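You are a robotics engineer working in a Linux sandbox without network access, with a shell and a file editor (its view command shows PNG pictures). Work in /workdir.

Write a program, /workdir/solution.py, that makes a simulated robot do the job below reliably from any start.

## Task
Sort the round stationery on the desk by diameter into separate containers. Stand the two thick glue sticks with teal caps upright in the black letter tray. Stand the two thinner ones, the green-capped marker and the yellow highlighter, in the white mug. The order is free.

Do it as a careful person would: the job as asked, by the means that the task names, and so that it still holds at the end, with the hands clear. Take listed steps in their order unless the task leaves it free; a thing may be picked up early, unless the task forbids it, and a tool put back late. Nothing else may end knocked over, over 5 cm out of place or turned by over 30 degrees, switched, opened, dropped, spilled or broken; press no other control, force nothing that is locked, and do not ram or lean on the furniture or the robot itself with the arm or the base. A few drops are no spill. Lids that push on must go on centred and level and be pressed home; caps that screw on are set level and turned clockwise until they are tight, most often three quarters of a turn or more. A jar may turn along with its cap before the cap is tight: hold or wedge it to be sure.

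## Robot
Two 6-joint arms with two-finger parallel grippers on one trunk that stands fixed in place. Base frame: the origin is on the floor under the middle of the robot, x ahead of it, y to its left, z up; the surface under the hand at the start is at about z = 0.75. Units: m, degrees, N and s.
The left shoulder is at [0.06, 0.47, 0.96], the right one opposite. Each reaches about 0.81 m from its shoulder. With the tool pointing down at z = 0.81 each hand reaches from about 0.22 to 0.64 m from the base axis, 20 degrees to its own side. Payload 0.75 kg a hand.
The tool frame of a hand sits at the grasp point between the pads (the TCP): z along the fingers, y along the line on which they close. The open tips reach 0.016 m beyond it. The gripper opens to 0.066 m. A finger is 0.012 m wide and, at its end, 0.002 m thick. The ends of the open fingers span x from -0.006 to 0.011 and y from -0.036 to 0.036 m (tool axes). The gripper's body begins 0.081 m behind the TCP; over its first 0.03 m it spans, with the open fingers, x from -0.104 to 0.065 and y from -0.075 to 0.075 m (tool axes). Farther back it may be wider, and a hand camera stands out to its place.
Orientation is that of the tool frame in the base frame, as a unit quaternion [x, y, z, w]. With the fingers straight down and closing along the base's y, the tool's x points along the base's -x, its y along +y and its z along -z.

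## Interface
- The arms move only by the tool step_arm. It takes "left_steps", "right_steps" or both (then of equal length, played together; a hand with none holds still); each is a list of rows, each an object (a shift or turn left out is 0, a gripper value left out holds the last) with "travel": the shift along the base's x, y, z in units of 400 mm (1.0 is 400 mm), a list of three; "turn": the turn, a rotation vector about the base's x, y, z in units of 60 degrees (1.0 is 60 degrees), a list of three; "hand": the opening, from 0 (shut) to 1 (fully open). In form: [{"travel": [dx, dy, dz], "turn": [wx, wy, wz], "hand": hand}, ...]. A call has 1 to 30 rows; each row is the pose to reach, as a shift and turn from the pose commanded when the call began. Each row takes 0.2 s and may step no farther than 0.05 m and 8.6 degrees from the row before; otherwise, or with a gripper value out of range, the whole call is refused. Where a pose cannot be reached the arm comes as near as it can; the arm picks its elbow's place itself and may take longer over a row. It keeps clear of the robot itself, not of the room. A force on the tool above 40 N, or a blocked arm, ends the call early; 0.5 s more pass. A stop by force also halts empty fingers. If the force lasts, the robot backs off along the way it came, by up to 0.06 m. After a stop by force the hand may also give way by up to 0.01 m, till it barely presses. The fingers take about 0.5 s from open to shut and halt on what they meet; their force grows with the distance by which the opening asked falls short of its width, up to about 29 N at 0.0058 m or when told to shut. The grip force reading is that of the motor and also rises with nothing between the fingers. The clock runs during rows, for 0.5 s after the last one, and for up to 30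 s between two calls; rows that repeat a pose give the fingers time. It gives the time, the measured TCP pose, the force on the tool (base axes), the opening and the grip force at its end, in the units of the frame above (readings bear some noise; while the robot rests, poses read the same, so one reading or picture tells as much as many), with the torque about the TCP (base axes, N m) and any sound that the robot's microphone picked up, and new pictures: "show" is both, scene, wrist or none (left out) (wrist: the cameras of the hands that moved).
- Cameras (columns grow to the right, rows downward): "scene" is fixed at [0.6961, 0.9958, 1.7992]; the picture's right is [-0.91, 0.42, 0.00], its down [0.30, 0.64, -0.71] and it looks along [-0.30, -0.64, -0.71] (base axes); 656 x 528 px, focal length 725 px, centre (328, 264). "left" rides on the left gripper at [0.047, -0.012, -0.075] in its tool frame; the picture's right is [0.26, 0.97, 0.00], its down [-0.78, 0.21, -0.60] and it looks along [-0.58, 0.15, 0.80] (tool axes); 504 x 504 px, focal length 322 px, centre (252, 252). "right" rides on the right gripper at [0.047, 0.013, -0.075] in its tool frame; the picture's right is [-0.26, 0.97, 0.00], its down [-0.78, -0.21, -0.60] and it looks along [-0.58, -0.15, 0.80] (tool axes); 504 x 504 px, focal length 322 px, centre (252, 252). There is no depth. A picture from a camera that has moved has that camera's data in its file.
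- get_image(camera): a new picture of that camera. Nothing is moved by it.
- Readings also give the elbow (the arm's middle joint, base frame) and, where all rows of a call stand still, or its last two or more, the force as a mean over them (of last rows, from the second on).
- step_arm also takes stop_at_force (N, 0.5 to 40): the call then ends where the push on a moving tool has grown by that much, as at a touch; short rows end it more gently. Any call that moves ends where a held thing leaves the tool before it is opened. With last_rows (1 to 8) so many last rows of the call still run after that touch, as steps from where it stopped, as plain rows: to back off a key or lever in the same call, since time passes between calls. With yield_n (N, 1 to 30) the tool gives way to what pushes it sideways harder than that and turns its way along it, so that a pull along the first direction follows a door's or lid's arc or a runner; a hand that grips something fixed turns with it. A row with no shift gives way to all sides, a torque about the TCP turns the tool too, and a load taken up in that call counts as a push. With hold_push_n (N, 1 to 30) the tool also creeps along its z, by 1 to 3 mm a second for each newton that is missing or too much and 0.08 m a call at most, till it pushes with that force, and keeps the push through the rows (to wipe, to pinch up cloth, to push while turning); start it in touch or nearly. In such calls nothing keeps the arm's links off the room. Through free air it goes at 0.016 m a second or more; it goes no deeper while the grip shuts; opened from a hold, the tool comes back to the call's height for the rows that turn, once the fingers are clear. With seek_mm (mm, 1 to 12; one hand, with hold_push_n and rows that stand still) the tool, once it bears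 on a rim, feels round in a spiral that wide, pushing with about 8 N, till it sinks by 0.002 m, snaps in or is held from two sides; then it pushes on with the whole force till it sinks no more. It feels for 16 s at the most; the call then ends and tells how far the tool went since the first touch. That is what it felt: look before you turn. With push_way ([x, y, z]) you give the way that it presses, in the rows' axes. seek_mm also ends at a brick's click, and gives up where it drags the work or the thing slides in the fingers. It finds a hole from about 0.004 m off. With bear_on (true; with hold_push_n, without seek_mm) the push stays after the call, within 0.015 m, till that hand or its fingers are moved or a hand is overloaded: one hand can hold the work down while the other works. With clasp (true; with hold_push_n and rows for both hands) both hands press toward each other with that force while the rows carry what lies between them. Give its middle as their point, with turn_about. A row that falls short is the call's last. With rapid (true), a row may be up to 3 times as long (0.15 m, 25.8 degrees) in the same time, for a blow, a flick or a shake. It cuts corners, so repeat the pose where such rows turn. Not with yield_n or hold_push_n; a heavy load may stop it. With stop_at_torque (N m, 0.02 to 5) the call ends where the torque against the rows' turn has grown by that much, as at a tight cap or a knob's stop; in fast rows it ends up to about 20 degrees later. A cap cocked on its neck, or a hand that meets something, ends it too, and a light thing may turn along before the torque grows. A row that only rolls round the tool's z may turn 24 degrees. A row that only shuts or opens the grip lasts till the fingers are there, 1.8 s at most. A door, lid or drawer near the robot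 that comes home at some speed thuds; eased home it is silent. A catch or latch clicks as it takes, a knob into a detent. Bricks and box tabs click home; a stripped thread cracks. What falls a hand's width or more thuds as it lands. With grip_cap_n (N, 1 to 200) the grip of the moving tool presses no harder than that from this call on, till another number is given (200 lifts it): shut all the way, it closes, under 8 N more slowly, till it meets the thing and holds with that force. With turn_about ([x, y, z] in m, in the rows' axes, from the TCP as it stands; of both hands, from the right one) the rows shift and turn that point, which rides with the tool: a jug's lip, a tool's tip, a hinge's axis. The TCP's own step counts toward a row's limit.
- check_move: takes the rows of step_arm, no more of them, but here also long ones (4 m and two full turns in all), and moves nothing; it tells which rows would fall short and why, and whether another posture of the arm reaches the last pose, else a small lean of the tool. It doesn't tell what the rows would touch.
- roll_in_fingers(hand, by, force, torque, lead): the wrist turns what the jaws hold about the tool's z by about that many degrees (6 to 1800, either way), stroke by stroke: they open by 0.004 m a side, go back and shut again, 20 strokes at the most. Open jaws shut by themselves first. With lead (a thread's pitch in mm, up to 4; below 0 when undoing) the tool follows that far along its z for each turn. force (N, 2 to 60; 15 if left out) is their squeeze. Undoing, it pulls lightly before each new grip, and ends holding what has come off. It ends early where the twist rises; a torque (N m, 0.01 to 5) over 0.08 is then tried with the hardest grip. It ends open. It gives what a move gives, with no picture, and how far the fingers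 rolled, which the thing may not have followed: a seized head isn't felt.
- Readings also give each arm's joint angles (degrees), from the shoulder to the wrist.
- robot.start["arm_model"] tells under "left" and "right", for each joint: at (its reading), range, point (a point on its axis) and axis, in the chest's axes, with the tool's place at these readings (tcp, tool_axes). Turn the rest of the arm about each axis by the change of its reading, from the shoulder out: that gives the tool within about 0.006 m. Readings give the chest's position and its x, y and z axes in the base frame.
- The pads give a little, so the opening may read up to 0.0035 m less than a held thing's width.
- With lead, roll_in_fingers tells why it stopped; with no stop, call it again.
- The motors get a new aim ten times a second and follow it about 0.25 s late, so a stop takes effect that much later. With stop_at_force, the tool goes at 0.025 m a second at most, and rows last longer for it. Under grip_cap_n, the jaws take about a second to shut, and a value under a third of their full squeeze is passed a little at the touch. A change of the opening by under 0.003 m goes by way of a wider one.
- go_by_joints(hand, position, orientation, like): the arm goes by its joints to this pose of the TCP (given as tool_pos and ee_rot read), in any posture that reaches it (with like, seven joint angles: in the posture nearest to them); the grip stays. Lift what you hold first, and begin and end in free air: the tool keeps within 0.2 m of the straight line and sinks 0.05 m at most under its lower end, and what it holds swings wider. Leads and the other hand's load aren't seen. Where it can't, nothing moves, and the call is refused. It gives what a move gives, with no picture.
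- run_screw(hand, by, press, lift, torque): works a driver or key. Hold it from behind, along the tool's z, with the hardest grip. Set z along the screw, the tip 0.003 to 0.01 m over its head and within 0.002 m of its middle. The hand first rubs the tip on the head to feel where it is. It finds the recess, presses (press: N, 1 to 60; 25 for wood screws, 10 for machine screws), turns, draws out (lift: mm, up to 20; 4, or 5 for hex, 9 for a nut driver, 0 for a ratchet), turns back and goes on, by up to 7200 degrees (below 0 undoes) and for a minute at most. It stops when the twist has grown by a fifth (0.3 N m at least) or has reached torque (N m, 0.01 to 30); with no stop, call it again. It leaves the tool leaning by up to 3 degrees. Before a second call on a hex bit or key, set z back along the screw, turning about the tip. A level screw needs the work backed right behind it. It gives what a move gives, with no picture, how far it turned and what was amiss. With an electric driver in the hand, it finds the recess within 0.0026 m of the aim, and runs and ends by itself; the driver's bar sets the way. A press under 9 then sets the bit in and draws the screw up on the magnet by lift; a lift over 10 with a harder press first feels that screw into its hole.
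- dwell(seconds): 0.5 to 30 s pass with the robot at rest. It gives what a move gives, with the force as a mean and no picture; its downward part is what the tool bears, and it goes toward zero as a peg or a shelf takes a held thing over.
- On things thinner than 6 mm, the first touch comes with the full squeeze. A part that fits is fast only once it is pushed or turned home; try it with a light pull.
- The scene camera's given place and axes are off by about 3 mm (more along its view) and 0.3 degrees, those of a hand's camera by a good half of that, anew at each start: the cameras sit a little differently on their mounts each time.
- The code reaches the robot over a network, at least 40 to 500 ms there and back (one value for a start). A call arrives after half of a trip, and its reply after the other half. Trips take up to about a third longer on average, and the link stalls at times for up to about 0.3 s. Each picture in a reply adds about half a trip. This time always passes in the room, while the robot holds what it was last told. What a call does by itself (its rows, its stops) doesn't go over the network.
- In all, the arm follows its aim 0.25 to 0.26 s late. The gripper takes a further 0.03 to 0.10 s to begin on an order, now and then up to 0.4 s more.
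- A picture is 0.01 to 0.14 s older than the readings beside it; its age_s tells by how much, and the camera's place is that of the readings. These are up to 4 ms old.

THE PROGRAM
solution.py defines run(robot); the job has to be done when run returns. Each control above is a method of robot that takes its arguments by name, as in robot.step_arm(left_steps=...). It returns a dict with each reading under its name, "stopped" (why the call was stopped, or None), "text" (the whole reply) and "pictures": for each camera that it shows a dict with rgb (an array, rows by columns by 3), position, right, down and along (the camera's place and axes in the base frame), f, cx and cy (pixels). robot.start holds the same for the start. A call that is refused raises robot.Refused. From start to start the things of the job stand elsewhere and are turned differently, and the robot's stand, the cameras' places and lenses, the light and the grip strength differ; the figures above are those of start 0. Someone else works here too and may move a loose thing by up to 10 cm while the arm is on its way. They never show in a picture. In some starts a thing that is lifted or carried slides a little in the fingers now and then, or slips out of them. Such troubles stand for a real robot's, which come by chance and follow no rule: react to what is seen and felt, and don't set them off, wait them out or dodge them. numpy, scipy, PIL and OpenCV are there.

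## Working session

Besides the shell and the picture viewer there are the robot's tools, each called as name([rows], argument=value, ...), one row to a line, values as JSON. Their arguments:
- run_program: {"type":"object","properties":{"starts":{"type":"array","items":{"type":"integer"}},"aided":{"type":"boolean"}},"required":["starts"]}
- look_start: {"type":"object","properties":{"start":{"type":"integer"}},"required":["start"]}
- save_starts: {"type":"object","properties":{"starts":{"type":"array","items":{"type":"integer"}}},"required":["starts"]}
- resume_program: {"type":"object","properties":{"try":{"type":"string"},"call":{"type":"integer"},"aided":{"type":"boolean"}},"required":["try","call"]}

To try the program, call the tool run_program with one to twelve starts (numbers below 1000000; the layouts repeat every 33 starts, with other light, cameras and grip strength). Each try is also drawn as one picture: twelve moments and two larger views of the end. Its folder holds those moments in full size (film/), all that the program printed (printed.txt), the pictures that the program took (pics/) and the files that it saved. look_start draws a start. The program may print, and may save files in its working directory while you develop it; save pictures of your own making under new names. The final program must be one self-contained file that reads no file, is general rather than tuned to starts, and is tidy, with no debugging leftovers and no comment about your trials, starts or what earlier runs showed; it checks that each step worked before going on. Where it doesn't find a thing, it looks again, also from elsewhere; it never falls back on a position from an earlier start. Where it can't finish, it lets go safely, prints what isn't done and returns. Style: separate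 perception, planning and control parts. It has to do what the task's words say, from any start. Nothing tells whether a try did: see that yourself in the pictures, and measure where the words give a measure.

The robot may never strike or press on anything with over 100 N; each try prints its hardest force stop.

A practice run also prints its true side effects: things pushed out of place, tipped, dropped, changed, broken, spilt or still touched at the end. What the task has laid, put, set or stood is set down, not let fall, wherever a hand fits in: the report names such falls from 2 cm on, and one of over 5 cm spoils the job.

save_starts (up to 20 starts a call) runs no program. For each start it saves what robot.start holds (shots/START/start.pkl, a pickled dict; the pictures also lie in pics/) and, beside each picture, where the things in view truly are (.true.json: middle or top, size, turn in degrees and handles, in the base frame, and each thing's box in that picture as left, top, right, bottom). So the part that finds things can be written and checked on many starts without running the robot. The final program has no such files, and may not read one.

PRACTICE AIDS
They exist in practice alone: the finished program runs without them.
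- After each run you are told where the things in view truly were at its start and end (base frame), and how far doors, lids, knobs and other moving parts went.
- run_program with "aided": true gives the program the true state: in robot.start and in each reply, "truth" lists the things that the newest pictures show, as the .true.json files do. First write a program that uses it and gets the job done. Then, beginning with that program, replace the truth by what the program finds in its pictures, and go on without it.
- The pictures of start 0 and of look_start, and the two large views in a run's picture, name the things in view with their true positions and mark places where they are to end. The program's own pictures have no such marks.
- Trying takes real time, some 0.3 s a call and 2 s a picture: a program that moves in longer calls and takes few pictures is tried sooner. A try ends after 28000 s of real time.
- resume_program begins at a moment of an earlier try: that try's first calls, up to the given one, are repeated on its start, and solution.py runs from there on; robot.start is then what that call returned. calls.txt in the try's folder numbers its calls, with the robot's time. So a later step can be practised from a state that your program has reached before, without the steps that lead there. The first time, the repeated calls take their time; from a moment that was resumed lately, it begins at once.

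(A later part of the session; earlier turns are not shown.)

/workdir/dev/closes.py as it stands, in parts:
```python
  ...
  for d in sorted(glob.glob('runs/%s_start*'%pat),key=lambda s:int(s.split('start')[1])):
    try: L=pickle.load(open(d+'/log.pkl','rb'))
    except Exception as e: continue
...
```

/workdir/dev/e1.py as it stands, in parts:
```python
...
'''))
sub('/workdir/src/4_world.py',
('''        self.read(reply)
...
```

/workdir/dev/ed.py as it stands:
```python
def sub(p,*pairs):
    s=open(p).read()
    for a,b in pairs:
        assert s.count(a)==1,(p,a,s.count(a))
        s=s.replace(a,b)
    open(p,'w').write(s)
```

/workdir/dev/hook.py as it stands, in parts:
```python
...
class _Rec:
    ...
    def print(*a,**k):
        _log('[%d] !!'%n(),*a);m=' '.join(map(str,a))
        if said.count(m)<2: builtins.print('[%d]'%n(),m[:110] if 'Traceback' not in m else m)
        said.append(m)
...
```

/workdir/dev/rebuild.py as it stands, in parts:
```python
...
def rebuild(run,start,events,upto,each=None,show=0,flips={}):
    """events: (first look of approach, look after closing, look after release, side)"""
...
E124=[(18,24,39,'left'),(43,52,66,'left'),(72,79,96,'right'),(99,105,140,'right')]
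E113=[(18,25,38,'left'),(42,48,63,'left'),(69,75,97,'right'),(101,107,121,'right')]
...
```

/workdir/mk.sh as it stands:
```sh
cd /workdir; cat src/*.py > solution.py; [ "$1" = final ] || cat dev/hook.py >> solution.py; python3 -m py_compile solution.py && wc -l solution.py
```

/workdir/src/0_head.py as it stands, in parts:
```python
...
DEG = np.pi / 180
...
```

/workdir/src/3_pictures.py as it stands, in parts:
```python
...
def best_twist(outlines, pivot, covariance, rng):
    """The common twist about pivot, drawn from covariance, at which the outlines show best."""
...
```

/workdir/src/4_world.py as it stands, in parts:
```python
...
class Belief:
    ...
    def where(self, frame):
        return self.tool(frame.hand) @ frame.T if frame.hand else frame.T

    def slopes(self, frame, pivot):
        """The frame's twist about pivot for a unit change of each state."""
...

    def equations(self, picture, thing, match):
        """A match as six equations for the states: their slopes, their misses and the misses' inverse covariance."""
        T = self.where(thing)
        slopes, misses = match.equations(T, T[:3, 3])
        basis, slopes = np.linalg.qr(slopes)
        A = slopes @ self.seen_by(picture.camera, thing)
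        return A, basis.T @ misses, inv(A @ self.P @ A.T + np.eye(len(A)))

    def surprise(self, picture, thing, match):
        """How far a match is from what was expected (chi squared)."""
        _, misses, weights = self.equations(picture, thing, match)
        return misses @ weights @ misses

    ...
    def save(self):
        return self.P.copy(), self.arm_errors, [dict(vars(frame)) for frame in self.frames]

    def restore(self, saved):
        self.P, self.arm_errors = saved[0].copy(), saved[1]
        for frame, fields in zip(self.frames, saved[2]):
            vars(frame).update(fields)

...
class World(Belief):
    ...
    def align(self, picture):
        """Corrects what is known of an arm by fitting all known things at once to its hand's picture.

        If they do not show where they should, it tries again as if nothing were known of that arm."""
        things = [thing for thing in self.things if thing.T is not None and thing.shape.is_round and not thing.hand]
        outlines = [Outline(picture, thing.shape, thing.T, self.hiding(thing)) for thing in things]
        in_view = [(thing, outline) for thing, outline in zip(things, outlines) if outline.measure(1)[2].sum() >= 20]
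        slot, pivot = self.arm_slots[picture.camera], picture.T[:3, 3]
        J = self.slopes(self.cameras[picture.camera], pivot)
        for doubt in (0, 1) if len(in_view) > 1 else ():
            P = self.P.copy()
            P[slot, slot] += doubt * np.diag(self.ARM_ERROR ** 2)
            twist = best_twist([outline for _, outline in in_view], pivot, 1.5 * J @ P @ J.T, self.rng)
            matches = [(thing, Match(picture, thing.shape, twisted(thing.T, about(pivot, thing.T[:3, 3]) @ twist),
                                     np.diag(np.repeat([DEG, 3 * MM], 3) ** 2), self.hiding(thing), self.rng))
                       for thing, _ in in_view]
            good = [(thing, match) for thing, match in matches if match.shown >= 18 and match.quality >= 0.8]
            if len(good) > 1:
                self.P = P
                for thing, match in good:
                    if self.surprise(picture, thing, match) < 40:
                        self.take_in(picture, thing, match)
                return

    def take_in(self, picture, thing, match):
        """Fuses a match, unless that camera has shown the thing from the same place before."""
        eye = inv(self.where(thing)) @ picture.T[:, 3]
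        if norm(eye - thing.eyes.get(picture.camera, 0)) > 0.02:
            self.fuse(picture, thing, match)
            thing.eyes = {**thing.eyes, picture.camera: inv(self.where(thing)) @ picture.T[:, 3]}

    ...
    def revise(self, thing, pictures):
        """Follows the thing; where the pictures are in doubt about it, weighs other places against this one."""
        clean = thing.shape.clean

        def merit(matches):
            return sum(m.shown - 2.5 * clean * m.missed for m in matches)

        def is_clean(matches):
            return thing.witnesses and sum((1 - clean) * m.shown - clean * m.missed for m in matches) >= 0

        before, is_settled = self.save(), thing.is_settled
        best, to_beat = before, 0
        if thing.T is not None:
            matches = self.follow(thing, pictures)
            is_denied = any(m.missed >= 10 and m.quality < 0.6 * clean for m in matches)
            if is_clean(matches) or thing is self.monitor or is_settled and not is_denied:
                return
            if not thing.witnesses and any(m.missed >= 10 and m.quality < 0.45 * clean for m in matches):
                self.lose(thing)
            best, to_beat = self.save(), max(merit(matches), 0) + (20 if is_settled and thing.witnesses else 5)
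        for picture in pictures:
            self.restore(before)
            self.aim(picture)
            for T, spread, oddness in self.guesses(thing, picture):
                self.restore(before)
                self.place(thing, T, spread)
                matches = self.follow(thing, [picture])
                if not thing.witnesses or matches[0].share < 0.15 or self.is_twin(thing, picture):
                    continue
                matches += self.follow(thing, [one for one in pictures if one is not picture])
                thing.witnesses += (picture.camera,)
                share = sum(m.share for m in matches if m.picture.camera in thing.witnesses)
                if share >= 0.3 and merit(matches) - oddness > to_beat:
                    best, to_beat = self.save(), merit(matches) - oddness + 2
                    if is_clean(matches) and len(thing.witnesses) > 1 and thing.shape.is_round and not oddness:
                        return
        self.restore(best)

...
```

```bash
cd /workdir && sleep 420; cat /tmp/doubt_before.txt | tail -n +22; pgrep -f doubt.py | wc -l; cat dev/ed.py
```

```text
014_start26 43s home [95] doubt left 0.3->4.6
014_start24 41s home [53] lost first glue stick
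014_start39 34s home 
015_start27 58s home [26] lost marker; [26] jump first glue stick 192 s; [30] jump first glue stick 66 sr; [79] lost first glue stick; [87] jump highlighter 87 srl; [113] doubt right 0.5->2.0; [131] jump marker 155 rs; [155] lost highlighter
015_start30 51s home [29] jump first glue stick 192 ls; [122] jump marker 150 lrs
015_start28 58s home [20] lost second glue stick; [28] jump first glue stick 173 s; [76] jump second glue stick 175 s; [109] lost highlighter
015_start31 50s home [55] jump second glue stick 184 sr; [100] jump highlighter 136 rs; [106] jump highlighter 69 rs; [172] doubt left 0.3->1.1
015_start32 52s home [5] jump first glue stick 81 srl; [5] jump second glue stick 128 s; [26] jump first glue stick 174 s; [109] jump marker 73 lrs; [125] jump marker 153 lrs
018_start101 37s home [5] jump first glue stick 87 s; [10] jump first glue stick 88 lrs
015_start29 102s NOT HOME [46] jump second glue stick 129 slr; [85] jump highlighter 130 lrs; [115] doubt left 0.2->1.5; [120] lost highlighter
018_start106 46s home [115] jump marker 51 ls
025_start106 43s home 
025_start101 39s home [5] jump first glue stick 87 s; [10] jump first glue stick 88 lrs; [84] jump marker 369 rs; [88] lost highlighter
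025_start23 42s home [5] jump second glue stick 98 lrs; [87] lost marker; [90] jump highlighter 81 sl
025_start5 45s home [62] lost highlighter
028_start113 65s home [124] lost highlighter
2
def sub(p,*pairs):
    s=open(p).read()
    for a,b in pairs:
        assert s.count(a)==1,(p,a,s.count(a))
        s=s.replace(a,b)
    open(p,'w').write(s)
```

```bash
cd /workdir && md5sum solution.py && diff -rq src old/src_v6; pgrep -f doubt.py | wc -l; tail -2 /tmp/doubt_before.txt; wc -l /tmp/doubt_before.txt
```

```text
38ac0370985ba769488c323158f06d2f  solution.py
0
028_start113 65s home [124] lost highlighter
028_start124 52s home 
38 /tmp/doubt_before.txt
```

```bash
cd /workdir/dev && export OMP_NUM_THREADS=1 && python - <<'E'
from ed import sub
sub('/workdir/src/4_world.py',
('''    def equations(self, picture, thing, match):
        """A match as six''','''    def distrust(self, side):
        """Forgets what is known of an arm's errors, so that all that its camera shows is taken in anew."""
        slot = self.arm_slots[side]
        self.P[slot, slot] += np.diag(self.ARM_ERROR ** 2)
        for thing in self.things:
            thing.eyes = {camera: 0 if camera == side else eye for camera, eye in thing.eyes.items()}

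    def equations(self, picture, thing, match):
        """A match as six'''),
('''        slot, pivot = self.arm_slots[picture.camera], picture.T[:3, 3]
        J = self.slopes(self.cameras[picture.camera], pivot)
        for doubt in (0, 1) if len(in_view) > 1 else ():
            P = self.P.copy()
            P[slot, slot] += doubt * np.diag(self.ARM_ERROR ** 2)
            twist = best_twist([outline for _, outline in in_view], pivot, 1.5 * J @ P @ J.T, self.rng)
''','''        before, pivot = self.save(), picture.T[:3, 3]
        J = self.slopes(self.cameras[picture.camera], pivot)
        for is_retry in (False, True) if len(in_view) > 1 else ():
            if is_retry:
                self.distrust(picture.camera)
            twist = best_twist([outline for _, outline in in_view], pivot, 1.5 * J @ self.P @ J.T, self.rng)
'''),
('''                self.P = P
                for thing, match in good:
                    if self.surprise(picture, thing, match) < 40:
                        self.take_in(picture, thing, match)
                return
''','''                for thing, match in good:
                    if self.surprise(picture, thing, match) < 40:
                        self.take_in(picture, thing, match)
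                return
        self.restore(before)
'''),
('''        """Follows the thing; where the pictures are in doubt about it, weighs other places against this one."""
''','''        """Follows the thing; where the pictures are in doubt about it, weighs other places against this one.

        A place at which it shows clearly gives way only to one that two cameras confirm."""
'''),
('''        best, to_beat = before, 0
''','''        best, to_beat, least_witnesses = before, 0, 1
'''),
('''            if is_clean(matches) or thing is self.monitor or is_settled and not is_denied:
                return
''','''            if is_clean(matches) and thing.is_settled or thing is self.monitor or is_settled and not is_denied:
                return
            least_witnesses += any(m.shown >= 15 and m.quality >= clean for m in matches) and not is_denied
'''),
('''                if share >= 0.3 and merit(matches) - oddness > to_beat:
''','''                if share >= 0.3 and len(thing.witnesses) >= least_witnesses and merit(matches) - oddness > to_beat:
'''))
E
sed -n '/def revise/,/self.restore(best)/p' /workdir/src/4_world.py
```

```text
    def revise(self, thing, pictures):
        """Follows the thing; where the pictures are in doubt about it, weighs other places against this one.

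        A place at which it shows clearly gives way only to one that two cameras confirm."""
        clean = thing.shape.clean

        def merit(matches):
            return sum(m.shown - 2.5 * clean * m.missed for m in matches)

        def is_clean(matches):
            return thing.witnesses and sum((1 - clean) * m.shown - clean * m.missed for m in matches) >= 0

        before, is_settled = self.save(), thing.is_settled
        best, to_beat, least_witnesses = before, 0, 1
        if thing.T is not None:
            matches = self.follow(thing, pictures)
            is_denied = any(m.missed >= 10 and m.quality < 0.6 * clean for m in matches)
            if is_clean(matches) and thing.is_settled or thing is self.monitor or is_settled and not is_denied:
                return
            least_witnesses += any(m.shown >= 15 and m.quality >= clean for m in matches) and not is_denied
            if not thing.witnesses and any(m.missed >= 10 and m.quality < 0.45 * clean for m in matches):
                self.lose(thing)
            best, to_beat = self.save(), max(merit(matches), 0) + (20 if is_settled and thing.witnesses else 5)
        for picture in pictures:
            self.restore(before)
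            self.aim(picture)
            for T, spread, oddness in self.guesses(thing, picture):
                self.restore(before)
                self.place(thing, T, spread)
                matches = self.follow(thing, [picture])
                if not thing.witnesses or matches[0].share < 0.15 or self.is_twin(thing, picture):
                    continue
                matches += self.follow(thing, [one for one in pictures if one is not picture])
                thing.witnesses += (picture.camera,)
                share = sum(m.share for m in matches if m.picture.camera in thing.witnesses)
                if share >= 0.3 and len(thing.witnesses) >= least_witnesses and merit(matches) - oddness > to_beat:
                    best, to_beat = self.save(), merit(matches) - oddness + 2
                    if is_clean(matches) and len(thing.witnesses) > 1 and thing.shape.is_round and not oddness:
                        return
        self.restore(best)
```

```bash
cd /workdir/dev && export OMP_NUM_THREADS=1 && python - <<'E'
from ed import sub
sub('/workdir/src/4_world.py',
('''            least_witnesses += any(m.shown >= 15 and m.quality >= clean for m in matches) and not is_denied
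''','''            least_witnesses = 2 if is_clean(matches) else 1
'''),
('''        A place at which it shows clearly gives way only to one that two cameras confirm."""''',
 '''        A place at which one camera alone shows it clearly gives way only to one that two cameras confirm."""'''))
E
cat > /tmp/t6.py <<'E'
import sys;sys.path.insert(0,'/workdir/dev')
from rebuild import *
def each(w,k,r):
    if k>=107:
        J=w.slopes(w.cameras['left'],w.where(w.cameras['left'])[:3,3]);print('   before',k,'left sigma %.2f'%(norm(np.sqrt(np.diag(J@w.P@J.T))[:3])/DEG))
s=int(sys.argv[1])
rebuild({113:'026_start113',124:'027_start124'}[s],s,{113:E113,124:E124}[s],125,each,105)
E
(python /tmp/t6.py 124 > /tmp/o124.txt 2>&1 &); python /tmp/t6.py 113 > /tmp/o113.txt 2>&1; sleep 15; cut -c1-200 /tmp/o124.txt; echo; cut -c1-200 /tmp/o113.txt
R=$(ls -d ../runs/0{13,14,15,18,25,28}*/log.pkl | sed 's/.*runs\///;s/\/log.pkl//'); (echo $R | tr ' ' '\n' | xargs -P2 -n3 python doubt.py > /tmp/doubt_after.txt 2>&1 &)
```

```text
105 [ 49.  29. 109.  -8.  33.  41.] mug:(562,-78,750)LS mar@(394,-156,760)LRS hig:(575,-76,816)LS^23 mon:(557,-213,750)S
   before 107 left sigma 0.24
107 [ 49.  12. 101.  -6.  58.  37.] mug:(562,-78,750)LS mar@(395,-156,913)LRS hig:(575,-76,816)LS^23 mon:(557,-213,750)S
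   before 110 left sigma 0.23
110 [33. 26. 89. 98. 24. 74.] mug:(562,-78,750)LRS mar@(547,-63,971)R^10 hig:(575,-76,816)LS^23 mon:(557,-213,750)S
   before 112 left sigma 0.53
112 [ 33.  39.  93. 126.  31.  41.] mug:(562,-78,750)LR mar@(548,-65,852)R^9 hig:(575,-76,816)L^23 mon:(557,-213,750)S
   before 114 left sigma 0.53
114 [33. 27. 88. 97. 24. 74.] mug:(562,-78,750)LRS mar@(550,-64,965)R^10 hig:(575,-76,816)LRS^23 mon:(557,-213,750)S
   before 121 left sigma 0.53
121 [  45.   40.   78. -108.   63.  -54.] mug:(562,-78,750)LS mar@(630,-173,976)^9 hig:(575,-76,816)LS^23 mon:(557,-213,750)S
   before 122 left sigma 0.53
122 [  45.   40.   77. -108.   63.  -54.] mug:(562,-78,750)LS mar@(632,-173,977)^9 hig:(575,-76,816)LS^23 mon:(557,-213,750)S
   before 125 left sigma 0.53
125 [  45.   41.   77. -108.   63.  -54.] mug:(562,-78,750)LS mar@(632,-173,976)^9 hig:(575,-76,816)LS^23 mon:(557,-213,750)S

105 [ 29.  32. 105.  15.  47.  70.] mug:(507,-92,750)LS mar:(373,-199,759)LRS hig:(522,-102,818)LS^161 mon:(613,-262,750)S
   before 107 left sigma 0.24
107 [ 29.  32. 105.  15.  47.  70.] mug:(507,-92,750)LS mar@(373,-199,759)LRS hig:(522,-102,817)LS^161 mon:(613,-262,750)S
   before 109 left sigma 0.23
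109 [29. 15. 97. 10. 70. 79.] mug:(507,-92,750)LS mar@(372,-201,914)RS hig:(522,-102,817)LS^161 mon:(613,-262,750)S
   before 113 left sigma 0.23
113 [  63.   30.   92. -108.   65.  122.] mug:(507,-92,750)LS mar@(494,-75,980)R^10 hig:(522,-102,817)LS^161 mon:(613,-262,750)S
   before 115 left sigma 0.23
115 [  62.   44.   93. -116.   69.  139.] mug:(507,-92,750)LS mar@(498,-75,862)R^11 hig:(522,-102,817)RS^161 mon:(613,-262,750)S
   before 118 left sigma 0.23
118 [  62.   49.   92. -117.   70.  141.] mug:(507,-92,750)LS mar@(494,-75,832)S^11 hig:(522,-102,817)S^161 mon:(613,-262,750)S
   before 121 left sigma 0.23
121 [  76.   27.  104. -103.   77.  129.] mug:(507,-92,750)LS mar:(490,-80,824)LS^16 hig:(522,-102,816)LS^161 mon:(613,-261,750)RS
   before 124 left sigma 0.23
124 [ 36. -25.  95.  -6.  84.  -1.] mug:(507,-92,750)LRS mar:(490,-80,823)LRS^17 hig:(522,-101,816)LRS^160 mon:(613,-261,750)S
```

```bash
cd /workdir && bash mk.sh && rm -rf old/src_v7 && cp -r src old/src_v7
```

```text
1948 solution.py
```

run_program(starts=[136,137,138,139,140,141,142,143,144,145,146,147])

```text
start 136: the program ran to its end; ended at 327 s after 119 calls; force stops 0; side effects: none; picture: runs/030_start136/film.png
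truly, at the start (base frame, m): glue stick middle [0.489, 0.028, 0.798], turned 100.0 degrees; tray top [0.478, 0.289, 0.754], turned 11.0 degrees; glue stick middle [0.534, 0.017, 0.798], turned 127.0 degrees; marker pen middle [0.378, -0.018, 0.759], turned -37.0 degrees; mug middle [0.561, -0.238, 0.797], turned -51.0 degrees; highlighter middle [0.431, -0.292, 0.758], turned -87.0 degrees; right monitor power key middle [0.649, -0.217, 0.866], slid to -0.0 (shut 0.0, open 0.002); right monitor brighter key middle [0.675, -0.218, 0.867], slid to -0.0 (shut 0.0, open 0.002); letter tray middle [0.478, 0.289, 0.782], turned 11.0 degrees; right monitor dimmer key middle [0.697, -0.219, 0.868], slid to -0.0 (shut 0.0, open 0.002)
truly, at the end (base frame, m): glue stick middle [0.521, 0.225, 0.802], turned 145.0 degrees; tray top [0.478, 0.289, 0.754], turned 10.0 degrees; glue stick middle [0.475, 0.29, 0.802], turned -159.0 degrees; marker pen middle [0.53, -0.225, 0.823], turned 154.0 degrees; mug middle [0.561, -0.238, 0.797], turned -50.0 degrees; highlighter middle [0.559, -0.232, 0.815], turned -69.0 degrees
truly, parts that move: right monitor power key slides from 0 (shut) to 2 (open) mm: -0 at the start, -0 to -0 on the way, -0 at the end; right monitor brighter key slides from 0 (shut) to 2 (open) mm: -0 at the start, -0 to -0 on the way, -0 at the end; right monitor dimmer key slides from 0 (shut) to 2 (open) mm: -0 at the start, -0 to -0 on the way, -0 at the end; right monitor screen turns from 0 (shut) to 12 (open) degrees: 1.6 at the start, 1.6 to 1.6 on the way, 1.6 at the end; right mouse right button slides from 0 (shut) to 1 (open) mm: -0 at the start, -0 to -0 on the way, -0 at the end; right mouse left button slides from 0 (shut) to 1 (open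) mm: -0 at the start, -0 to -0 on the way, -0 at the end
[66] the highlighter is not where it was
[119] Done: the glue sticks stand in the letter tray and the pens in the mug.

start 137: the program ran to its end; ended at 328 s after 113 calls; force stops 0; side effects: none; picture: runs/030_start137/film.png
truly, at the start (base frame, m): glue stick middle [0.322, 0.08, 0.798], turned -43.0 degrees; tray top [0.436, 0.368, 0.754], turned -80.0 degrees; glue stick middle [0.527, 0.004, 0.798], turned -132.0 degrees; marker pen middle [0.335, -0.159, 0.759], turned 122.0 degrees; mug middle [0.48, -0.235, 0.797], turned -100.0 degrees; highlighter middle [0.346, -0.372, 0.758], turned 52.0 degrees; letter tray middle [0.436, 0.368, 0.782], turned -80.0 degrees
truly, at the end (base frame, m): glue stick middle [0.371, 0.325, 0.802], turned 17.0 degrees; tray top [0.436, 0.368, 0.754], turned -80.0 degrees; glue stick middle [0.434, 0.371, 0.802], turned 154.0 degrees; marker pen middle [0.48, -0.238, 0.824], turned -73.0 degrees; mug middle [0.48, -0.235, 0.797], turned -100.0 degrees; highlighter middle [0.476, -0.204, 0.816], turned 143.0 degrees
truly, parts that move: right monitor power key slides from 0 (shut) to 2 (open) mm: -0 at the start, -0 to -0 on the way, -0 at the end; right monitor brighter key slides from 0 (shut) to 2 (open) mm: -0 at the start, -0 to -0 on the way, -0 at the end; right monitor dimmer key slides from 0 (shut) to 2 (open) mm: -0 at the start, -0 to -0 on the way, -0 at the end; right monitor screen turns from 0 (shut) to 12 (open) degrees: 1.6 at the start, 1.6 to 1.6 on the way, 1.6 at the end; right monitor tilt joint turns from -5 (shut) to 22 (open) degrees: 0 at the start, 0 to 0 on the way, 0 at the end; right monitor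 height slide slides from 0 (shut) to 100 (open) mm: 46.7 at the start, 46.7 to 46.7 on the way, 46.7 at the end; folder cover turns from 0 (shut) to 180 (open) degrees: 180 at the start, 180 to 180 on the way, 180 at the end; right mouse right button slides from 0 (shut) to 1 (open) mm: -0 at the start, -0 to -0 on the way, -0 at the end
[113] Done: the glue sticks stand in the letter tray and the pens in the mug.

start 138: the program ran to its end; ended at 250 s after 108 calls; force stops 0; side effects: none; picture: runs/030_start138/film.png
truly, at the start (base frame, m): glue stick middle [0.3, 0.232, 0.798], turned -145.0 degrees; tray top [0.419, 0.505, 0.754], turned 1.0 degrees; glue stick middle [0.541, 0.215, 0.798], turned -88.0 degrees; marker pen middle [0.374, 0.092, 0.759], turned -6.0 degrees; mug middle [0.455, -0.059, 0.797], turned 164.0 degrees; highlighter middle [0.423, -0.23, 0.758], turned -19.0 degrees; right monitor power key middle [0.599, -0.167, 0.866], slid to -0.0 (shut 0.0, open 0.002); right monitor brighter key middle [0.625, -0.168, 0.867], slid to -0.0 (shut 0.0, open 0.002); letter tray middle [0.419, 0.505, 0.782], turned 1.0 degrees; right monitor dimmer key middle [0.647, -0.169, 0.868], slid to -0.0 (shut 0.0, open 0.002); sheet of paper middle [0.78, 0.285, 0.751], its own corners [[0.628, 0.385, 0.75], [0.635, 0.175, 0.75], [0.932, 0.185, 0.752], [0.925, 0.395, 0.751]], 100% lying open
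truly, at the end (base frame, m): glue stick middle [0.423, 0.508, 0.802], turned -69.0 degrees; tray top [0.419, 0.505, 0.754], turned 1.0 degrees; glue stick middle [0.39, 0.435, 0.802], turned 17.0 degrees; marker pen middle [0.478, -0.077, 0.821], turned -100.0 degrees; mug middle [0.455, -0.059, 0.797], turned 164.0 degrees; highlighter middle [0.47, -0.05, 0.816], turned 66.0 degrees
truly, parts that move: right monitor power key slides from 0 (shut) to 2 (open) mm: -0 at the start, -0 to -0 on the way, -0 at the end; right monitor brighter key slides from 0 (shut) to 2 (open) mm: -0 at the start, -0 to -0 on the way, -0 at the end; right monitor dimmer key slides from 0 (shut) to 2 (open) mm: -0 at the start, -0 to -0 on the way, -0 at the end; folder cover turns from 0 (shut) to 180 (open) degrees: 180 at the start, 180 to 180 on the way, 180 at the end; right monitor tilt joint turns from -5 (shut) to 22 (open) degrees: 0 at the start, 0 to 0 on the way, 0 at the end; right monitor screen turns from 0 (shut) to 12 (open) degrees: 1.6 at the start, 1.6 to 1.6 on the way, 1.6 at the end; right monitor height slide slides from 0 (shut) to 100 (open) mm: 46.7 at the start, 46.7 to 46.7 on the way, 46.7 at the end; right mouse left button slides from 0 (shut) to 1 (open) mm: -0 at the start, -0 to -0 on the way, -0 at the end
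[55] EASE [4.0, -2.0, 10.0] [7.0, -2.0, -2.0] [ 0.   0.  -0.1]
[108] Done: the glue sticks stand in the letter tray and the pens in the mug.

start 139: the program ran to its end; ended at 337 s after 146 calls; force stops 0; side effects: none; picture: runs/030_start139/film.png
truly, at the start (base frame, m): glue stick middle [0.37, 0.114, 0.798], turned 120.0 degrees; tray top [0.453, 0.383, 0.754], turned 180.0 degrees; glue stick middle [0.547, -0.058, 0.798], turned 71.0 degrees; marker pen middle [0.384, -0.165, 0.759], turned -99.0 degrees; mug middle [0.53, 0.045, 0.797], turned 107.0 degrees; highlighter middle [0.338, -0.357, 0.758], turned -141.0 degrees; right monitor cord middle [0.647, -0.441, 0.796]
truly, at the end (base frame, m): glue stick middle [0.48, 0.312, 0.802], turned -165.0 degrees; glue stick middle [0.451, 0.38, 0.802], turned -154.0 degrees; marker pen middle [0.514, 0.027, 0.824], turned -147.0 degrees; mug middle [0.53, 0.045, 0.797], turned 107.0 degrees; highlighter middle [0.55, 0.032, 0.816], turned -127.0 degrees
truly, parts that move: right monitor screen turns from 0 (shut) to 12 (open) degrees: 1.6 at the start, 1.6 to 1.6 on the way, 1.6 at the end; right mouse right button slides from 0 (shut) to 1 (open) mm: -0 at the start, -0 to -0 on the way, -0 at the end; right mouse left button slides from 0 (shut) to 1 (open) mm: -0 at the start, -0 to -0 on the way, -0 at the end; right monitor power key slides from 0 (shut) to 2 (open) mm: -0 at the start, -0 to -0 on the way, -0 at the end; right monitor brighter key slides from 0 (shut) to 2 (open) mm: -0 at the start, -0 to -0 on the way, -0 at the end; right monitor dimmer key slides from 0 (shut) to 2 (open) mm: -0 at the start, -0 to -0 on the way, -0 at the end; folder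 cover turns from 0 (shut) to 180 (open) degrees: 180 at the start, 180 to 180 on the way, 180 at the end
[80] EASE [12.0, -6.0, 11.0] [-6.0, 2.0, -4.0] [-1.4  0.   0.5]
[91] the highlighter is not where it was
[146] Done: the glue sticks stand in the letter tray and the pens in the mug.

start 140: the program ran to its end; ended at 282 s after 109 calls; force stops 0; side effects: none; picture: runs/030_start140/film.png
truly, at the start (base frame, m): glue stick middle [0.523, 0.143, 0.798], turned 100.0 degrees; tray top [0.48, 0.414, 0.754], turned -104.0 degrees; glue stick middle [0.447, 0.166, 0.798], turned -124.0 degrees; marker pen middle [0.416, -0.147, 0.759], turned 81.0 degrees; mug middle [0.59, -0.098, 0.797], turned 92.0 degrees; highlighter middle [0.439, -0.32, 0.758], turned -131.0 degrees; letter tray middle [0.48, 0.414, 0.782], turned -104.0 degrees; right monitor power key middle [0.649, -0.167, 0.866], slid to -0.0 (shut 0.0, open 0.002)
truly, at the end (base frame, m): glue stick middle [0.481, 0.415, 0.802], turned 160.0 degrees; tray top [0.48, 0.414, 0.754], turned -104.0 degrees; glue stick middle [0.543, 0.368, 0.802], turned -34.0 degrees; marker pen middle [0.599, -0.097, 0.823], turned 9.0 degrees; mug middle [0.59, -0.098, 0.797], turned 92.0 degrees; highlighter middle [0.605, -0.115, 0.816], turned 22.0 degrees
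truly, parts that move: right monitor power key slides from 0 (shut) to 2 (open) mm: -0 at the start, -0 to -0 on the way, -0 at the end; right monitor brighter key slides from 0 (shut) to 2 (open) mm: -0 at the start, -0 to -0 on the way, -0 at the end; right monitor dimmer key slides from 0 (shut) to 2 (open) mm: -0 at the start, -0 to -0 on the way, -0 at the end; right monitor screen turns from 0 (shut) to 12 (open) degrees: 1.6 at the start, 1.6 to 1.6 on the way, 1.6 at the end; right mouse right button slides from 0 (shut) to 1 (open) mm: -0 at the start, -0 to -0 on the way, -0 at the end; right mouse left button slides from 0 (shut) to 1 (open) mm: -0 at the start, -0 to -0 on the way, -0 at the end
[109] Done: the glue sticks stand in the letter tray and the pens in the mug.

start 141: the program ran to its end; ended at 331 s after 115 calls; force stops 0; side effects: none; picture: runs/030_start141/film.png
truly, at the start (base frame, m): glue stick middle [0.412, -0.06, 0.798], turned 82.0 degrees; tray top [0.44, 0.186, 0.754], turned -94.0 degrees; glue stick middle [0.474, -0.071, 0.798], turned -98.0 degrees; marker pen middle [0.328, -0.079, 0.759], turned 134.0 degrees; mug middle [0.466, -0.221, 0.797], turned 163.0 degrees; highlighter middle [0.429, -0.455, 0.758], turned 10.0 degrees; letter tray middle [0.44, 0.186, 0.782], turned -94.0 degrees
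truly, at the end (base frame, m): glue stick middle [0.44, 0.187, 0.802], turned 122.0 degrees; tray top [0.44, 0.186, 0.754], turned -94.0 degrees; glue stick middle [0.365, 0.132, 0.802], turned -42.0 degrees; marker pen middle [0.503, -0.232, 0.824], turned -63.0 degrees; mug middle [0.466, -0.221, 0.797], turned 163.0 degrees; highlighter middle [0.485, -0.241, 0.816], turned -52.0 degrees
truly, parts that move: right monitor power key slides from 0 (shut) to 2 (open) mm: -0 at the start, -0 to -0 on the way, -0 at the end; right monitor brighter key slides from 0 (shut) to 2 (open) mm: -0 at the start, -0 to -0 on the way, -0 at the end; right monitor dimmer key slides from 0 (shut) to 2 (open) mm: -0 at the start, -0 to -0 on the way, -0 at the end; right monitor screen turns from 0 (shut) to 12 (open) degrees: 1.6 at the start, 1.6 to 1.6 on the way, 1.6 at the end; right mouse left button slides from 0 (shut) to 1 (open) mm: -0 at the start, -0 to -0 on the way, -0 at the end; right mouse right button slides from 0 (shut) to 1 (open) mm: -0 at the start, -0 to -0 on the way, -0 at the end; right mouse wheel turns from 0 (shut) to 360 (open) degrees: 0 at the start, 0 to 0 on the way, 0 at the end
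[52] SLID -0.3deg [0.4 0.  1.2]
[63] the highlighter is not where it was
[76] SLID -5.4deg [-0.6  0.   1. ]
[79] SLID -2.5deg [0.7 0.  0.6]
[115] Done: the glue sticks stand in the letter tray and the pens in the mug.

start 142: the program ran to its end; ended at 284 s after 125 calls; force stops 0; side effects: none; picture: runs/030_start142/film.png
truly, at the start (base frame, m): glue stick middle [0.509, 0.022, 0.798], turned 91.0 degrees; tray top [0.483, 0.306, 0.754], turned 90.0 degrees; glue stick middle [0.578, -0.012, 0.798], turned -58.0 degrees; marker pen middle [0.408, -0.192, 0.759], turned -152.0 degrees; mug middle [0.549, -0.127, 0.797], turned -179.0 degrees; highlighter middle [0.487, -0.379, 0.758], turned 166.0 degrees; right monitor power key middle [0.649, -0.267, 0.866], slid to -0.0 (shut 0.0, open 0.002); letter tray middle [0.483, 0.306, 0.782], turned 90.0 degrees; right monitor brighter key middle [0.675, -0.268, 0.867], slid to -0.0 (shut 0.0, open 0.002); right monitor dimmer key middle [0.697, -0.269, 0.868], slid to -0.0 (shut 0.0, open 0.002)
truly, at the end (base frame, m): glue stick middle [0.415, 0.335, 0.802], turned 132.0 degrees; tray top [0.483, 0.306, 0.754], turned 90.0 degrees; glue stick middle [0.484, 0.303, 0.802], turned 2.0 degrees; marker pen middle [0.585, -0.129, 0.823], turned 30.0 degrees; mug middle [0.549, -0.127, 0.797], turned -180.0 degrees; highlighter middle [0.575, -0.115, 0.816], turned 32.0 degrees
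truly, parts that move: right monitor power key slides from 0 (shut) to 2 (open) mm: -0 at the start, -0 to -0 on the way, -0 at the end; right monitor brighter key slides from 0 (shut) to 2 (open) mm: -0 at the start, -0 to -0 on the way, -0 at the end; right monitor dimmer key slides from 0 (shut) to 2 (open) mm: -0 at the start, -0 to -0 on the way, -0 at the end; right monitor screen turns from 0 (shut) to 12 (open) degrees: 1.6 at the start, 1.6 to 1.6 on the way, 1.6 at the end
[52] SLID 0.7deg [1. 0. 3.]
[95] the right arm was stopped in row 9 (right hand): the held thing left the tool; the commanded pose is now the m
[95] the marker slipped out of the hand
[125] Done: the glue sticks stand in the letter tray and the pens in the mug.

start 143: the program ran to its end; ended at 255 s after 114 calls; force stops 0; side effects: none; picture: runs/030_start143/film.png
truly, at the start (base frame, m): glue stick middle [0.392, 0.095, 0.798], turned 132.0 degrees; tray top [0.464, 0.385, 0.754], turned 3.0 degrees; glue stick middle [0.495, 0.041, 0.798], turned 178.0 degrees; marker pen middle [0.342, -0.104, 0.759], turned 170.0 degrees; mug middle [0.532, -0.073, 0.797], turned 123.0 degrees; highlighter middle [0.378, -0.237, 0.758], turned 4.0 degrees; letter tray middle [0.464, 0.385, 0.782], turned 3.0 degrees
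truly, at the end (base frame, m): glue stick middle [0.464, 0.385, 0.802], turned 177.0 degrees; tray top [0.464, 0.385, 0.754], turned 3.0 degrees; glue stick middle [0.437, 0.313, 0.802], turned -77.0 degrees; marker pen middle [0.52, -0.085, 0.824], turned -166.0 degrees; mug middle [0.532, -0.073, 0.797], turned 123.0 degrees; highlighter middle [0.554, -0.086, 0.815], turned 35.0 degrees
truly, parts that move: right monitor dimmer key slides from 0 (shut) to 2 (open) mm: -0 at the start, -0 to -0 on the way, -0 at the end; right monitor power key slides from 0 (shut) to 2 (open) mm: -0 at the start, -0 to -0 on the way, -0 at the end; right monitor brighter key slides from 0 (shut) to 2 (open) mm: -0 at the start, -0 to -0 on the way, -0 at the end; right monitor screen turns from 0 (shut) to 12 (open) degrees: 1.6 at the start, 1.6 to 1.6 on the way, 1.6 at the end; right monitor tilt joint turns from -5 (shut) to 22 (open) degrees: 0 at the start, 0 to 0 on the way, 0 at the end; right monitor height slide slides from 0 (shut) to 100 (open) mm: 46.7 at the start, 46.7 to 46.7 on the way, 46.7 at the end; right mouse left button slides from 0 (shut) to 1 (open) mm: -0 at the start, -0 to -0 on the way, -0 at the end; right mouse right button slides from 0 (shut) to 1 (open) mm: -0 at the start, -0 to -0 on the way, -0 at the end
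[31] EASE [5.0, -1.0, 10.0] [8.0, -2.0, 0.0] [ 0.2  0.1 -0.2]
[54] SLID -0.2deg [-0.6  0.   2.5]
[114] Done: the glue sticks stand in the letter tray and the pens in the mug.

start 144: the program ran to its end; ended at 296 s after 118 calls; force stops 0; side effects: none; picture: runs/030_start144/film.png
truly, at the start (base frame, m): glue stick middle [0.377, 0.022, 0.798], turned -17.0 degrees; tray top [0.498, 0.449, 0.755], turned -87.0 degrees; glue stick middle [0.489, 0.007, 0.798], turned 98.0 degrees; marker pen middle [0.434, -0.067, 0.759], turned -90.0 degrees; mug middle [0.586, -0.094, 0.797], turned -115.0 degrees; highlighter middle [0.508, -0.258, 0.758], turned -141.0 degrees; right monitor power key middle [0.649, -0.217, 0.866], slid to -0.0 (shut 0.0, open 0.002)
truly, at the end (base frame, m): glue stick middle [0.568, 0.482, 0.803], turned 14.0 degrees; tray top [0.498, 0.449, 0.755], turned -87.0 degrees; glue stick middle [0.501, 0.448, 0.803], turned 39.0 degrees; marker pen middle [0.574, -0.074, 0.823], turned -173.0 degrees; mug middle [0.586, -0.094, 0.797], turned -115.0 degrees; highlighter middle [0.61, -0.077, 0.816], turned 40.0 degrees
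truly, parts that move: right monitor power key slides from 0 (shut) to 2 (open) mm: -0 at the start, -0 to -0 on the way, -0 at the end; right monitor brighter key slides from 0 (shut) to 2 (open) mm: -0 at the start, -0 to -0 on the way, -0 at the end; right monitor dimmer key slides from 0 (shut) to 2 (open) mm: -0 at the start, -0 to -0 on the way, -0 at the end; right monitor tilt joint turns from -5 (shut) to 22 (open) degrees: 0 at the start, 0 to 0 on the way, 0 at the end; right monitor screen turns from 0 (shut) to 12 (open) degrees: 1.6 at the start, 1.6 to 1.6 on the way, 1.6 at the end; right mouse wheel turns from 0 (shut) to 360 (open) degrees: 0 at the start, 0 to 0 on the way, 0 at the end
[52] SLID 0.0deg [1.2 0.  1.3]
[54] SLID 0.3deg [1.8 0.  3. ]
[102] SLID 1.3deg [0.7 0.  1.8]
[118] Done: the glue sticks stand in the letter tray and the pens in the mug.

start 145: the program ran to its end; ended at 282 s after 103 calls; force stops 0; side effects: none; picture: runs/030_start145/film.png
truly, at the start (base frame, m): glue stick middle [0.404, 0.106, 0.798], turned -47.0 degrees; tray top [0.509, 0.351, 0.755], turned -13.0 degrees; glue stick middle [0.568, 0.075, 0.798], turned 132.0 degrees; marker pen middle [0.366, -0.085, 0.759], turned -105.0 degrees; mug middle [0.553, -0.131, 0.797], turned 120.0 degrees; highlighter middle [0.454, -0.405, 0.758], turned -34.0 degrees; letter tray middle [0.509, 0.351, 0.783], turned -13.0 degrees
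truly, at the end (base frame, m): glue stick middle [0.511, 0.35, 0.803], turned -17.0 degrees; tray top [0.509, 0.351, 0.755], turned -13.0 degrees; glue stick middle [0.497, 0.426, 0.803], turned 103.0 degrees; marker pen middle [0.557, -0.128, 0.823], turned 65.0 degrees; mug middle [0.553, -0.13, 0.797], turned 121.0 degrees; highlighter middle [0.571, -0.145, 0.813], turned 58.0 degrees
truly, parts that move: right monitor brighter key slides from 0 (shut) to 2 (open) mm: -0 at the start, -0 to -0 on the way, -0 at the end; right monitor dimmer key slides from 0 (shut) to 2 (open) mm: -0 at the start, -0 to -0 on the way, -0 at the end; right monitor screen turns from 0 (shut) to 12 (open) degrees: 1.6 at the start, 1.6 to 1.6 on the way, 1.6 at the end; right monitor power key slides from 0 (shut) to 2 (open) mm: -0 at the start, -0 to -0 on the way, -0 at the end; stapler arm turns from 0 (shut) to 9 (open) degrees: -0 at the start, -0 to -0 on the way, -0 at the end; right monitor tilt joint turns from -5 (shut) to 22 (open) degrees: 0 at the start, 0 to 0 on the way, 0 at the end; right mouse right button slides from 0 (shut) to 1 (open) mm: -0 at the start, -0 to -0 on the way, -0 at the end; right mouse left button slides from 0 (shut) to 1 (open) mm: -0 at the start, -0 to -0 on the way, -0 at the end
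[103] Done: the glue sticks stand in the letter tray and the pens in the mug.

start 146: the program ran to its end; ended at 262 s after 112 calls; force stops 0; side effects: none; picture: runs/030_start146/film.png
truly, at the start (base frame, m): glue stick middle [0.352, 0.018, 0.798], turned 143.0 degrees; tray top [0.471, 0.275, 0.754], turned 100.0 degrees; glue stick middle [0.613, 0.062, 0.798], turned -37.0 degrees; marker pen middle [0.374, -0.2, 0.759], turned -57.0 degrees; mug middle [0.526, -0.093, 0.797], turned -4.0 degrees; highlighter middle [0.466, -0.211, 0.758], turned 116.0 degrees; right monitor power key middle [0.649, -0.267, 0.866], slid to -0.0 (shut 0.0, open 0.002); letter tray middle [0.471, 0.275, 0.782], turned 100.0 degrees; right monitor brighter key middle [0.675, -0.268, 0.867], slid to -0.0 (shut 0.0, open 0.002); right monitor dimmer key middle [0.697, -0.269, 0.868], slid to -0.0 (shut 0.0, open 0.002)
truly, at the end (base frame, m): glue stick middle [0.471, 0.273, 0.802], turned 174.0 degrees; tray top [0.471, 0.275, 0.754], turned 100.0 degrees; glue stick middle [0.537, 0.316, 0.802], turned -109.0 degrees; marker pen middle [0.49, -0.103, 0.824], turned 175.0 degrees; mug middle [0.526, -0.093, 0.797], turned -4.0 degrees; highlighter middle [0.523, -0.097, 0.816], turned 126.0 degrees
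truly, parts that move: right monitor power key slides from 0 (shut) to 2 (open) mm: -0 at the start, -0 to -0 on the way, -0 at the end; right monitor brighter key slides from 0 (shut) to 2 (open) mm: -0 at the start, -0 to -0 on the way, -0 at the end; right monitor dimmer key slides from 0 (shut) to 2 (open) mm: -0 at the start, -0 to -0 on the way, -0 at the end; right monitor screen turns from 0 (shut) to 12 (open) degrees: 1.6 at the start, 1.6 to 1.6 on the way, 1.6 at the end; right mouse right button slides from 0 (shut) to 1 (open) mm: -0 at the start, -0 to -0 on the way, -0 at the end
[112] Done: the glue sticks stand in the letter tray and the pens in the mug.

start 147: the program ran to its end; ended at 269 s after 120 calls; force stops 0; side effects: none; picture: runs/030_start147/film.png
truly, at the start (base frame, m): glue stick middle [0.316, -0.005, 0.798], turned 98.0 degrees; tray top [0.423, 0.343, 0.754], turned -76.0 degrees; glue stick middle [0.503, 0.014, 0.798], turned -32.0 degrees; marker pen middle [0.336, -0.111, 0.759], turned 30.0 degrees; mug middle [0.532, -0.111, 0.797], turned -119.0 degrees; highlighter middle [0.444, -0.367, 0.758], turned -92.0 degrees; letter tray middle [0.423, 0.343, 0.782], turned -76.0 degrees; right monitor power key middle [0.599, -0.267, 0.866], slid to -0.0 (shut 0.0, open 0.002); right monitor brighter key middle [0.625, -0.268, 0.867], slid to -0.0 (shut 0.0, open 0.002)
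truly, at the end (base frame, m): glue stick middle [0.421, 0.342, 0.802], turned 155.0 degrees; tray top [0.423, 0.343, 0.754], turned -76.0 degrees; glue stick middle [0.484, 0.389, 0.802], turned -74.0 degrees; marker pen middle [0.525, -0.079, 0.824], turned -2.0 degrees; mug middle [0.532, -0.111, 0.797], turned -119.0 degrees; highlighter middle [0.549, -0.087, 0.815], turned 47.0 degrees; letter tray middle [0.423, 0.343, 0.782], turned -76.0 degrees
truly, parts that move: right monitor power key slides from 0 (shut) to 2 (open) mm: -0 at the start, -0 to -0 on the way, -0 at the end; right monitor brighter key slides from 0 (shut) to 2 (open) mm: -0 at the start, -0 to -0 on the way, -0 at the end; right monitor dimmer key slides from 0 (shut) to 2 (open) mm: -0 at the start, -0 to -0 on the way, -0 at the end; right monitor screen turns from 0 (shut) to 12 (open) degrees: 1.6 at the start, 1.6 to 1.6 on the way, 1.6 at the end; folder cover turns from 0 (shut) to 180 (open) degrees: 180 at the start, 180 to 180 on the way, 180 at the end; right mouse left button slides from 0 (shut) to 1 (open) mm: -0 at the start, -0 to -0 on the way, -0 at the end; right mouse right button slides from 0 (shut) to 1 (open) mm: -0 at the start, -0 to -0 on the way, -0 at the end
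[24] SLID -0.5deg [1.1 0.  9. ]
[64] the highlighter is not where it was
[88] SLID -4.1deg [ 1.1  0.  -0.7]
[120] Done: the glue sticks stand in the letter tray and the pens in the mug.
```

```bash
cd /workdir && pgrep -f doubt.py | wc -l; wc -l /tmp/doubt_after.txt; diff <(sort /tmp/doubt_before.txt | sed 's/ [0-9]*s / /') <(sort /tmp/doubt_after.txt | sed 's/ [0-9]*s / /') | cut -c1-260; for f in before after; do awk '{s+=$2} END{print s/NR}' /tmp/doubt_$f.txt; done; echo; sed -n '/^\[7[0-9]\] PICK/,$p' runs/030_start139/trace.txt | grep -v glide | sed 's/ fir:.* let:[^ ]*//' | cut -c1-170 | head -60
```

```text
3
11 /tmp/doubt_after.txt
12,38d11
< 013_start9 home 
< 014_start16 home 
< 014_start17 home 
< 014_start18 home [23] lost marker; [38] lost marker
< 014_start19 home [66] jump highlighter 50 rs
< 014_start20 home [66] jump highlighter 74 lrs
< 014_start21 home [83] lost highlighter
< 014_start22 home 
< 014_start23 home [5] jump second glue stick 98 lrs
< 014_start24 home [53] lost first glue stick
< 014_start25 home [91] jump marker 61 lrs
< 014_start26 home [95] doubt left 0.3->4.6
< 014_start39 home 
< 015_start27 home [26] lost marker; [26] jump first glue stick 192 s; [30] jump first glue stick 66 sr; [79] lost first glue stick; [87] jump highlighter 87 srl; [113] doubt right 0.5->2.0; [131] jump marker 155 rs; [155] lost highlighter
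< 015_start28 home [20] lost second glue stick; [28] jump first glue stick 173 s; [76] jump second glue stick 175 s; [109] lost highlighter
< 015_start29 NOT HOME [46] jump second glue stick 129 slr; [85] jump highlighter 130 lrs; [115] doubt left 0.2->1.5; [120] lost highlighter
< 015_start30 home [29] jump first glue stick 192 ls; [122] jump marker 150 lrs
< 015_start31 home [55] jump second glue stick 184 sr; [100] jump highlighter 136 rs; [106] jump highlighter 69 rs; [172] doubt left 0.3->1.1
< 015_start32 home [5] jump first glue stick 81 srl; [5] jump second glue stick 128 s; [26] jump first glue stick 174 s; [109] jump marker 73 lrs; [125] jump marker 153 lrs
< 018_start101 home [5] jump first glue stick 87 s; [10] jump first glue stick 88 lrs
< 018_start106 home [115] jump marker 51 ls
< 025_start101 home [5] jump first glue stick 87 s; [10] jump first glue stick 88 lrs; [84] jump marker 369 rs; [88] lost highlighter
< 025_start106 home 
< 025_start23 home [5] jump second glue stick 98 lrs; [87] lost marker; [90] jump highlighter 81 sl
< 025_start5 home [62] lost highlighter
< 028_start113 home [124] lost highlighter
< 028_start124 home 
43.7368
51.2727
```

View /workdir/runs/030_start139/film.png

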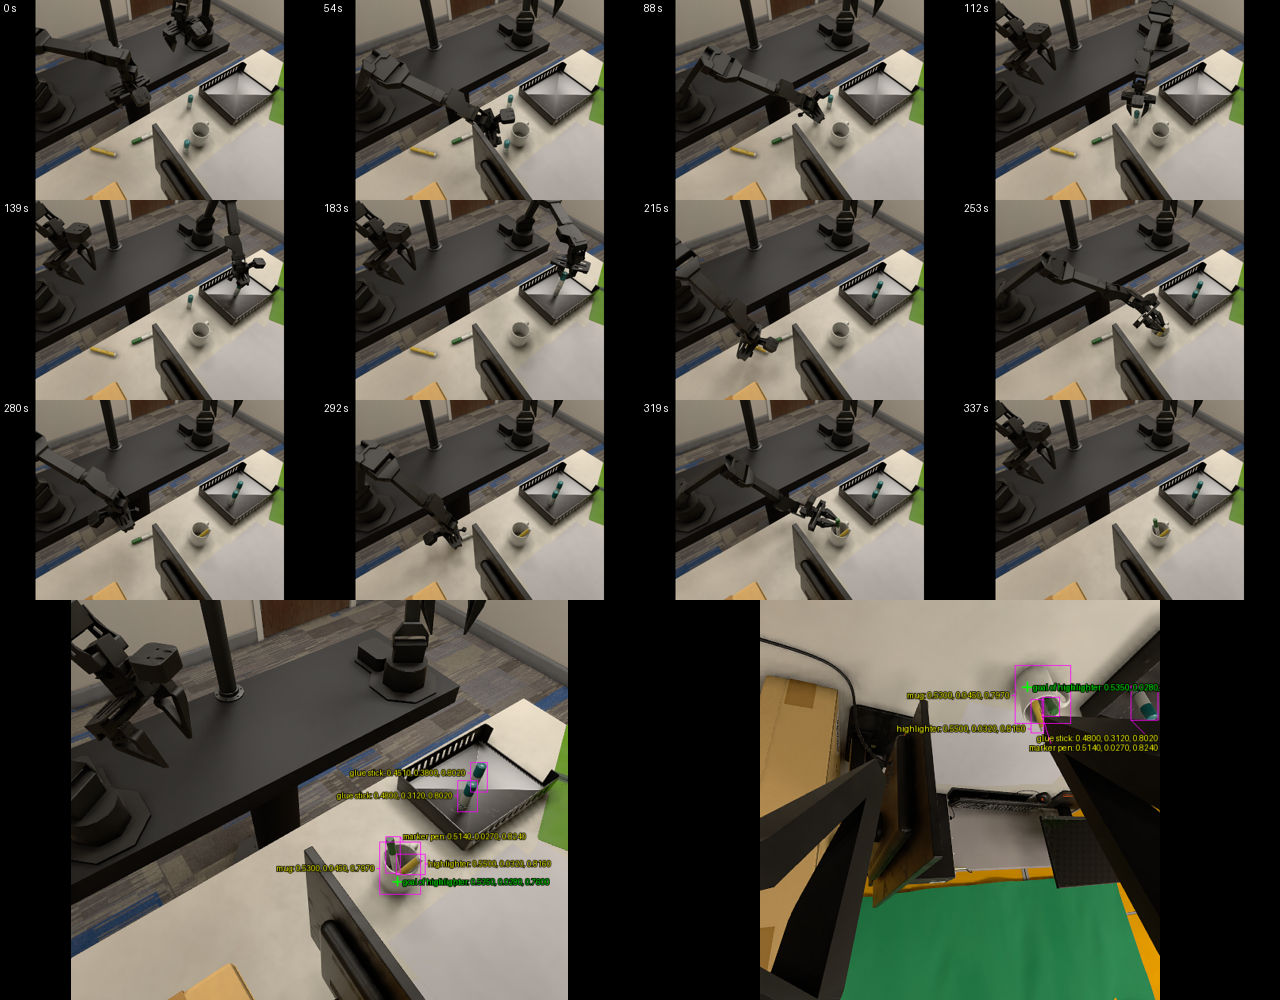

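```bash
cd /workdir && for s in 136 139 141 147; do echo == $s; grep -B2 -A1 'not where' runs/030_start$s/trace.txt | grep -o '^.\{0,12\}\|hig:[^ ]*' | tr '\n' ' '; echo; done; for i in $(seq 56); do pgrep -f 'python doubt.py' >/dev/null || break; sleep 10; done; wc -l /tmp/doubt_after.txt
```

```text
== 136
 [65] glide   [66] look 1 hig:(485,-287,759)LRS [66] !! the   [67] glide  
== 139
 [90] glide   [91] look 1 hig:(338,-307,759)RS [91] !! the   [92] glide  
== 141
 [62] glide   [63] look 1 hig:(490,-374,758)LRS [63] !! the   [64] glide  
== 147
 [63] glide   [64] look 1 hig:(385,-411,758)R [64] !! the   [65] glide  
29 /tmp/doubt_after.txt
```

```bash
cd /workdir && for i in $(seq 56); do [ $(wc -l < /tmp/doubt_after.txt) -ge 38 ] && break; sleep 10; done; wc -l /tmp/doubt_after.txt; diff <(sort /tmp/doubt_before.txt | sed 's/ [0-9]*s / /') <(sort /tmp/doubt_after.txt | sed 's/ [0-9]*s / /') | cut -c1-300; for f in before after; do awk '{s+=$2} END{print s/NR}' /tmp/doubt_$f.txt; done
```

```text
38 /tmp/doubt_after.txt
23c23
< 014_start26 home [95] doubt left 0.3->4.6
---
> 014_start26 home 
25c25
< 015_start27 home [26] lost marker; [26] jump first glue stick 192 s; [30] jump first glue stick 66 sr; [79] lost first glue stick; [87] jump highlighter 87 srl; [113] doubt right 0.5->2.0; [131] jump marker 155 rs; [155] lost highlighter
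---
> 015_start27 home [26] lost marker; [26] jump first glue stick 192 s; [30] jump first glue stick 66 sr; [73] lost first glue stick; [87] jump highlighter 87 srl; [131] jump marker 156 rs; [155] lost highlighter
27c27
< 015_start29 NOT HOME [46] jump second glue stick 129 slr; [85] jump highlighter 130 lrs; [115] doubt left 0.2->1.5; [120] lost highlighter
---
> 015_start29 home [46] jump second glue stick 129 slr; [85] jump highlighter 130 lrs
29c29
< 015_start31 home [55] jump second glue stick 184 sr; [100] jump highlighter 136 rs; [106] jump highlighter 69 rs; [172] doubt left 0.3->1.1
---
> 015_start31 home [55] jump second glue stick 184 sr; [100] jump highlighter 136 rs; [106] jump highlighter 68 rs
31c31
< 018_start101 home [5] jump first glue stick 87 s; [10] jump first glue stick 88 lrs
---
> 018_start101 home 
33c33
< 025_start101 home [5] jump first glue stick 87 s; [10] jump first glue stick 88 lrs; [84] jump marker 369 rs; [88] lost highlighter
---
> 025_start101 home [84] jump marker 369 rs; [88] lost highlighter
35c35
< 025_start23 home [5] jump second glue stick 98 lrs; [87] lost marker; [90] jump highlighter 81 sl
---
> 025_start23 home [5] jump second glue stick 98 lrs; [87] lost marker; [90] jump highlighter 82 sl
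43.7368
52.8947
```

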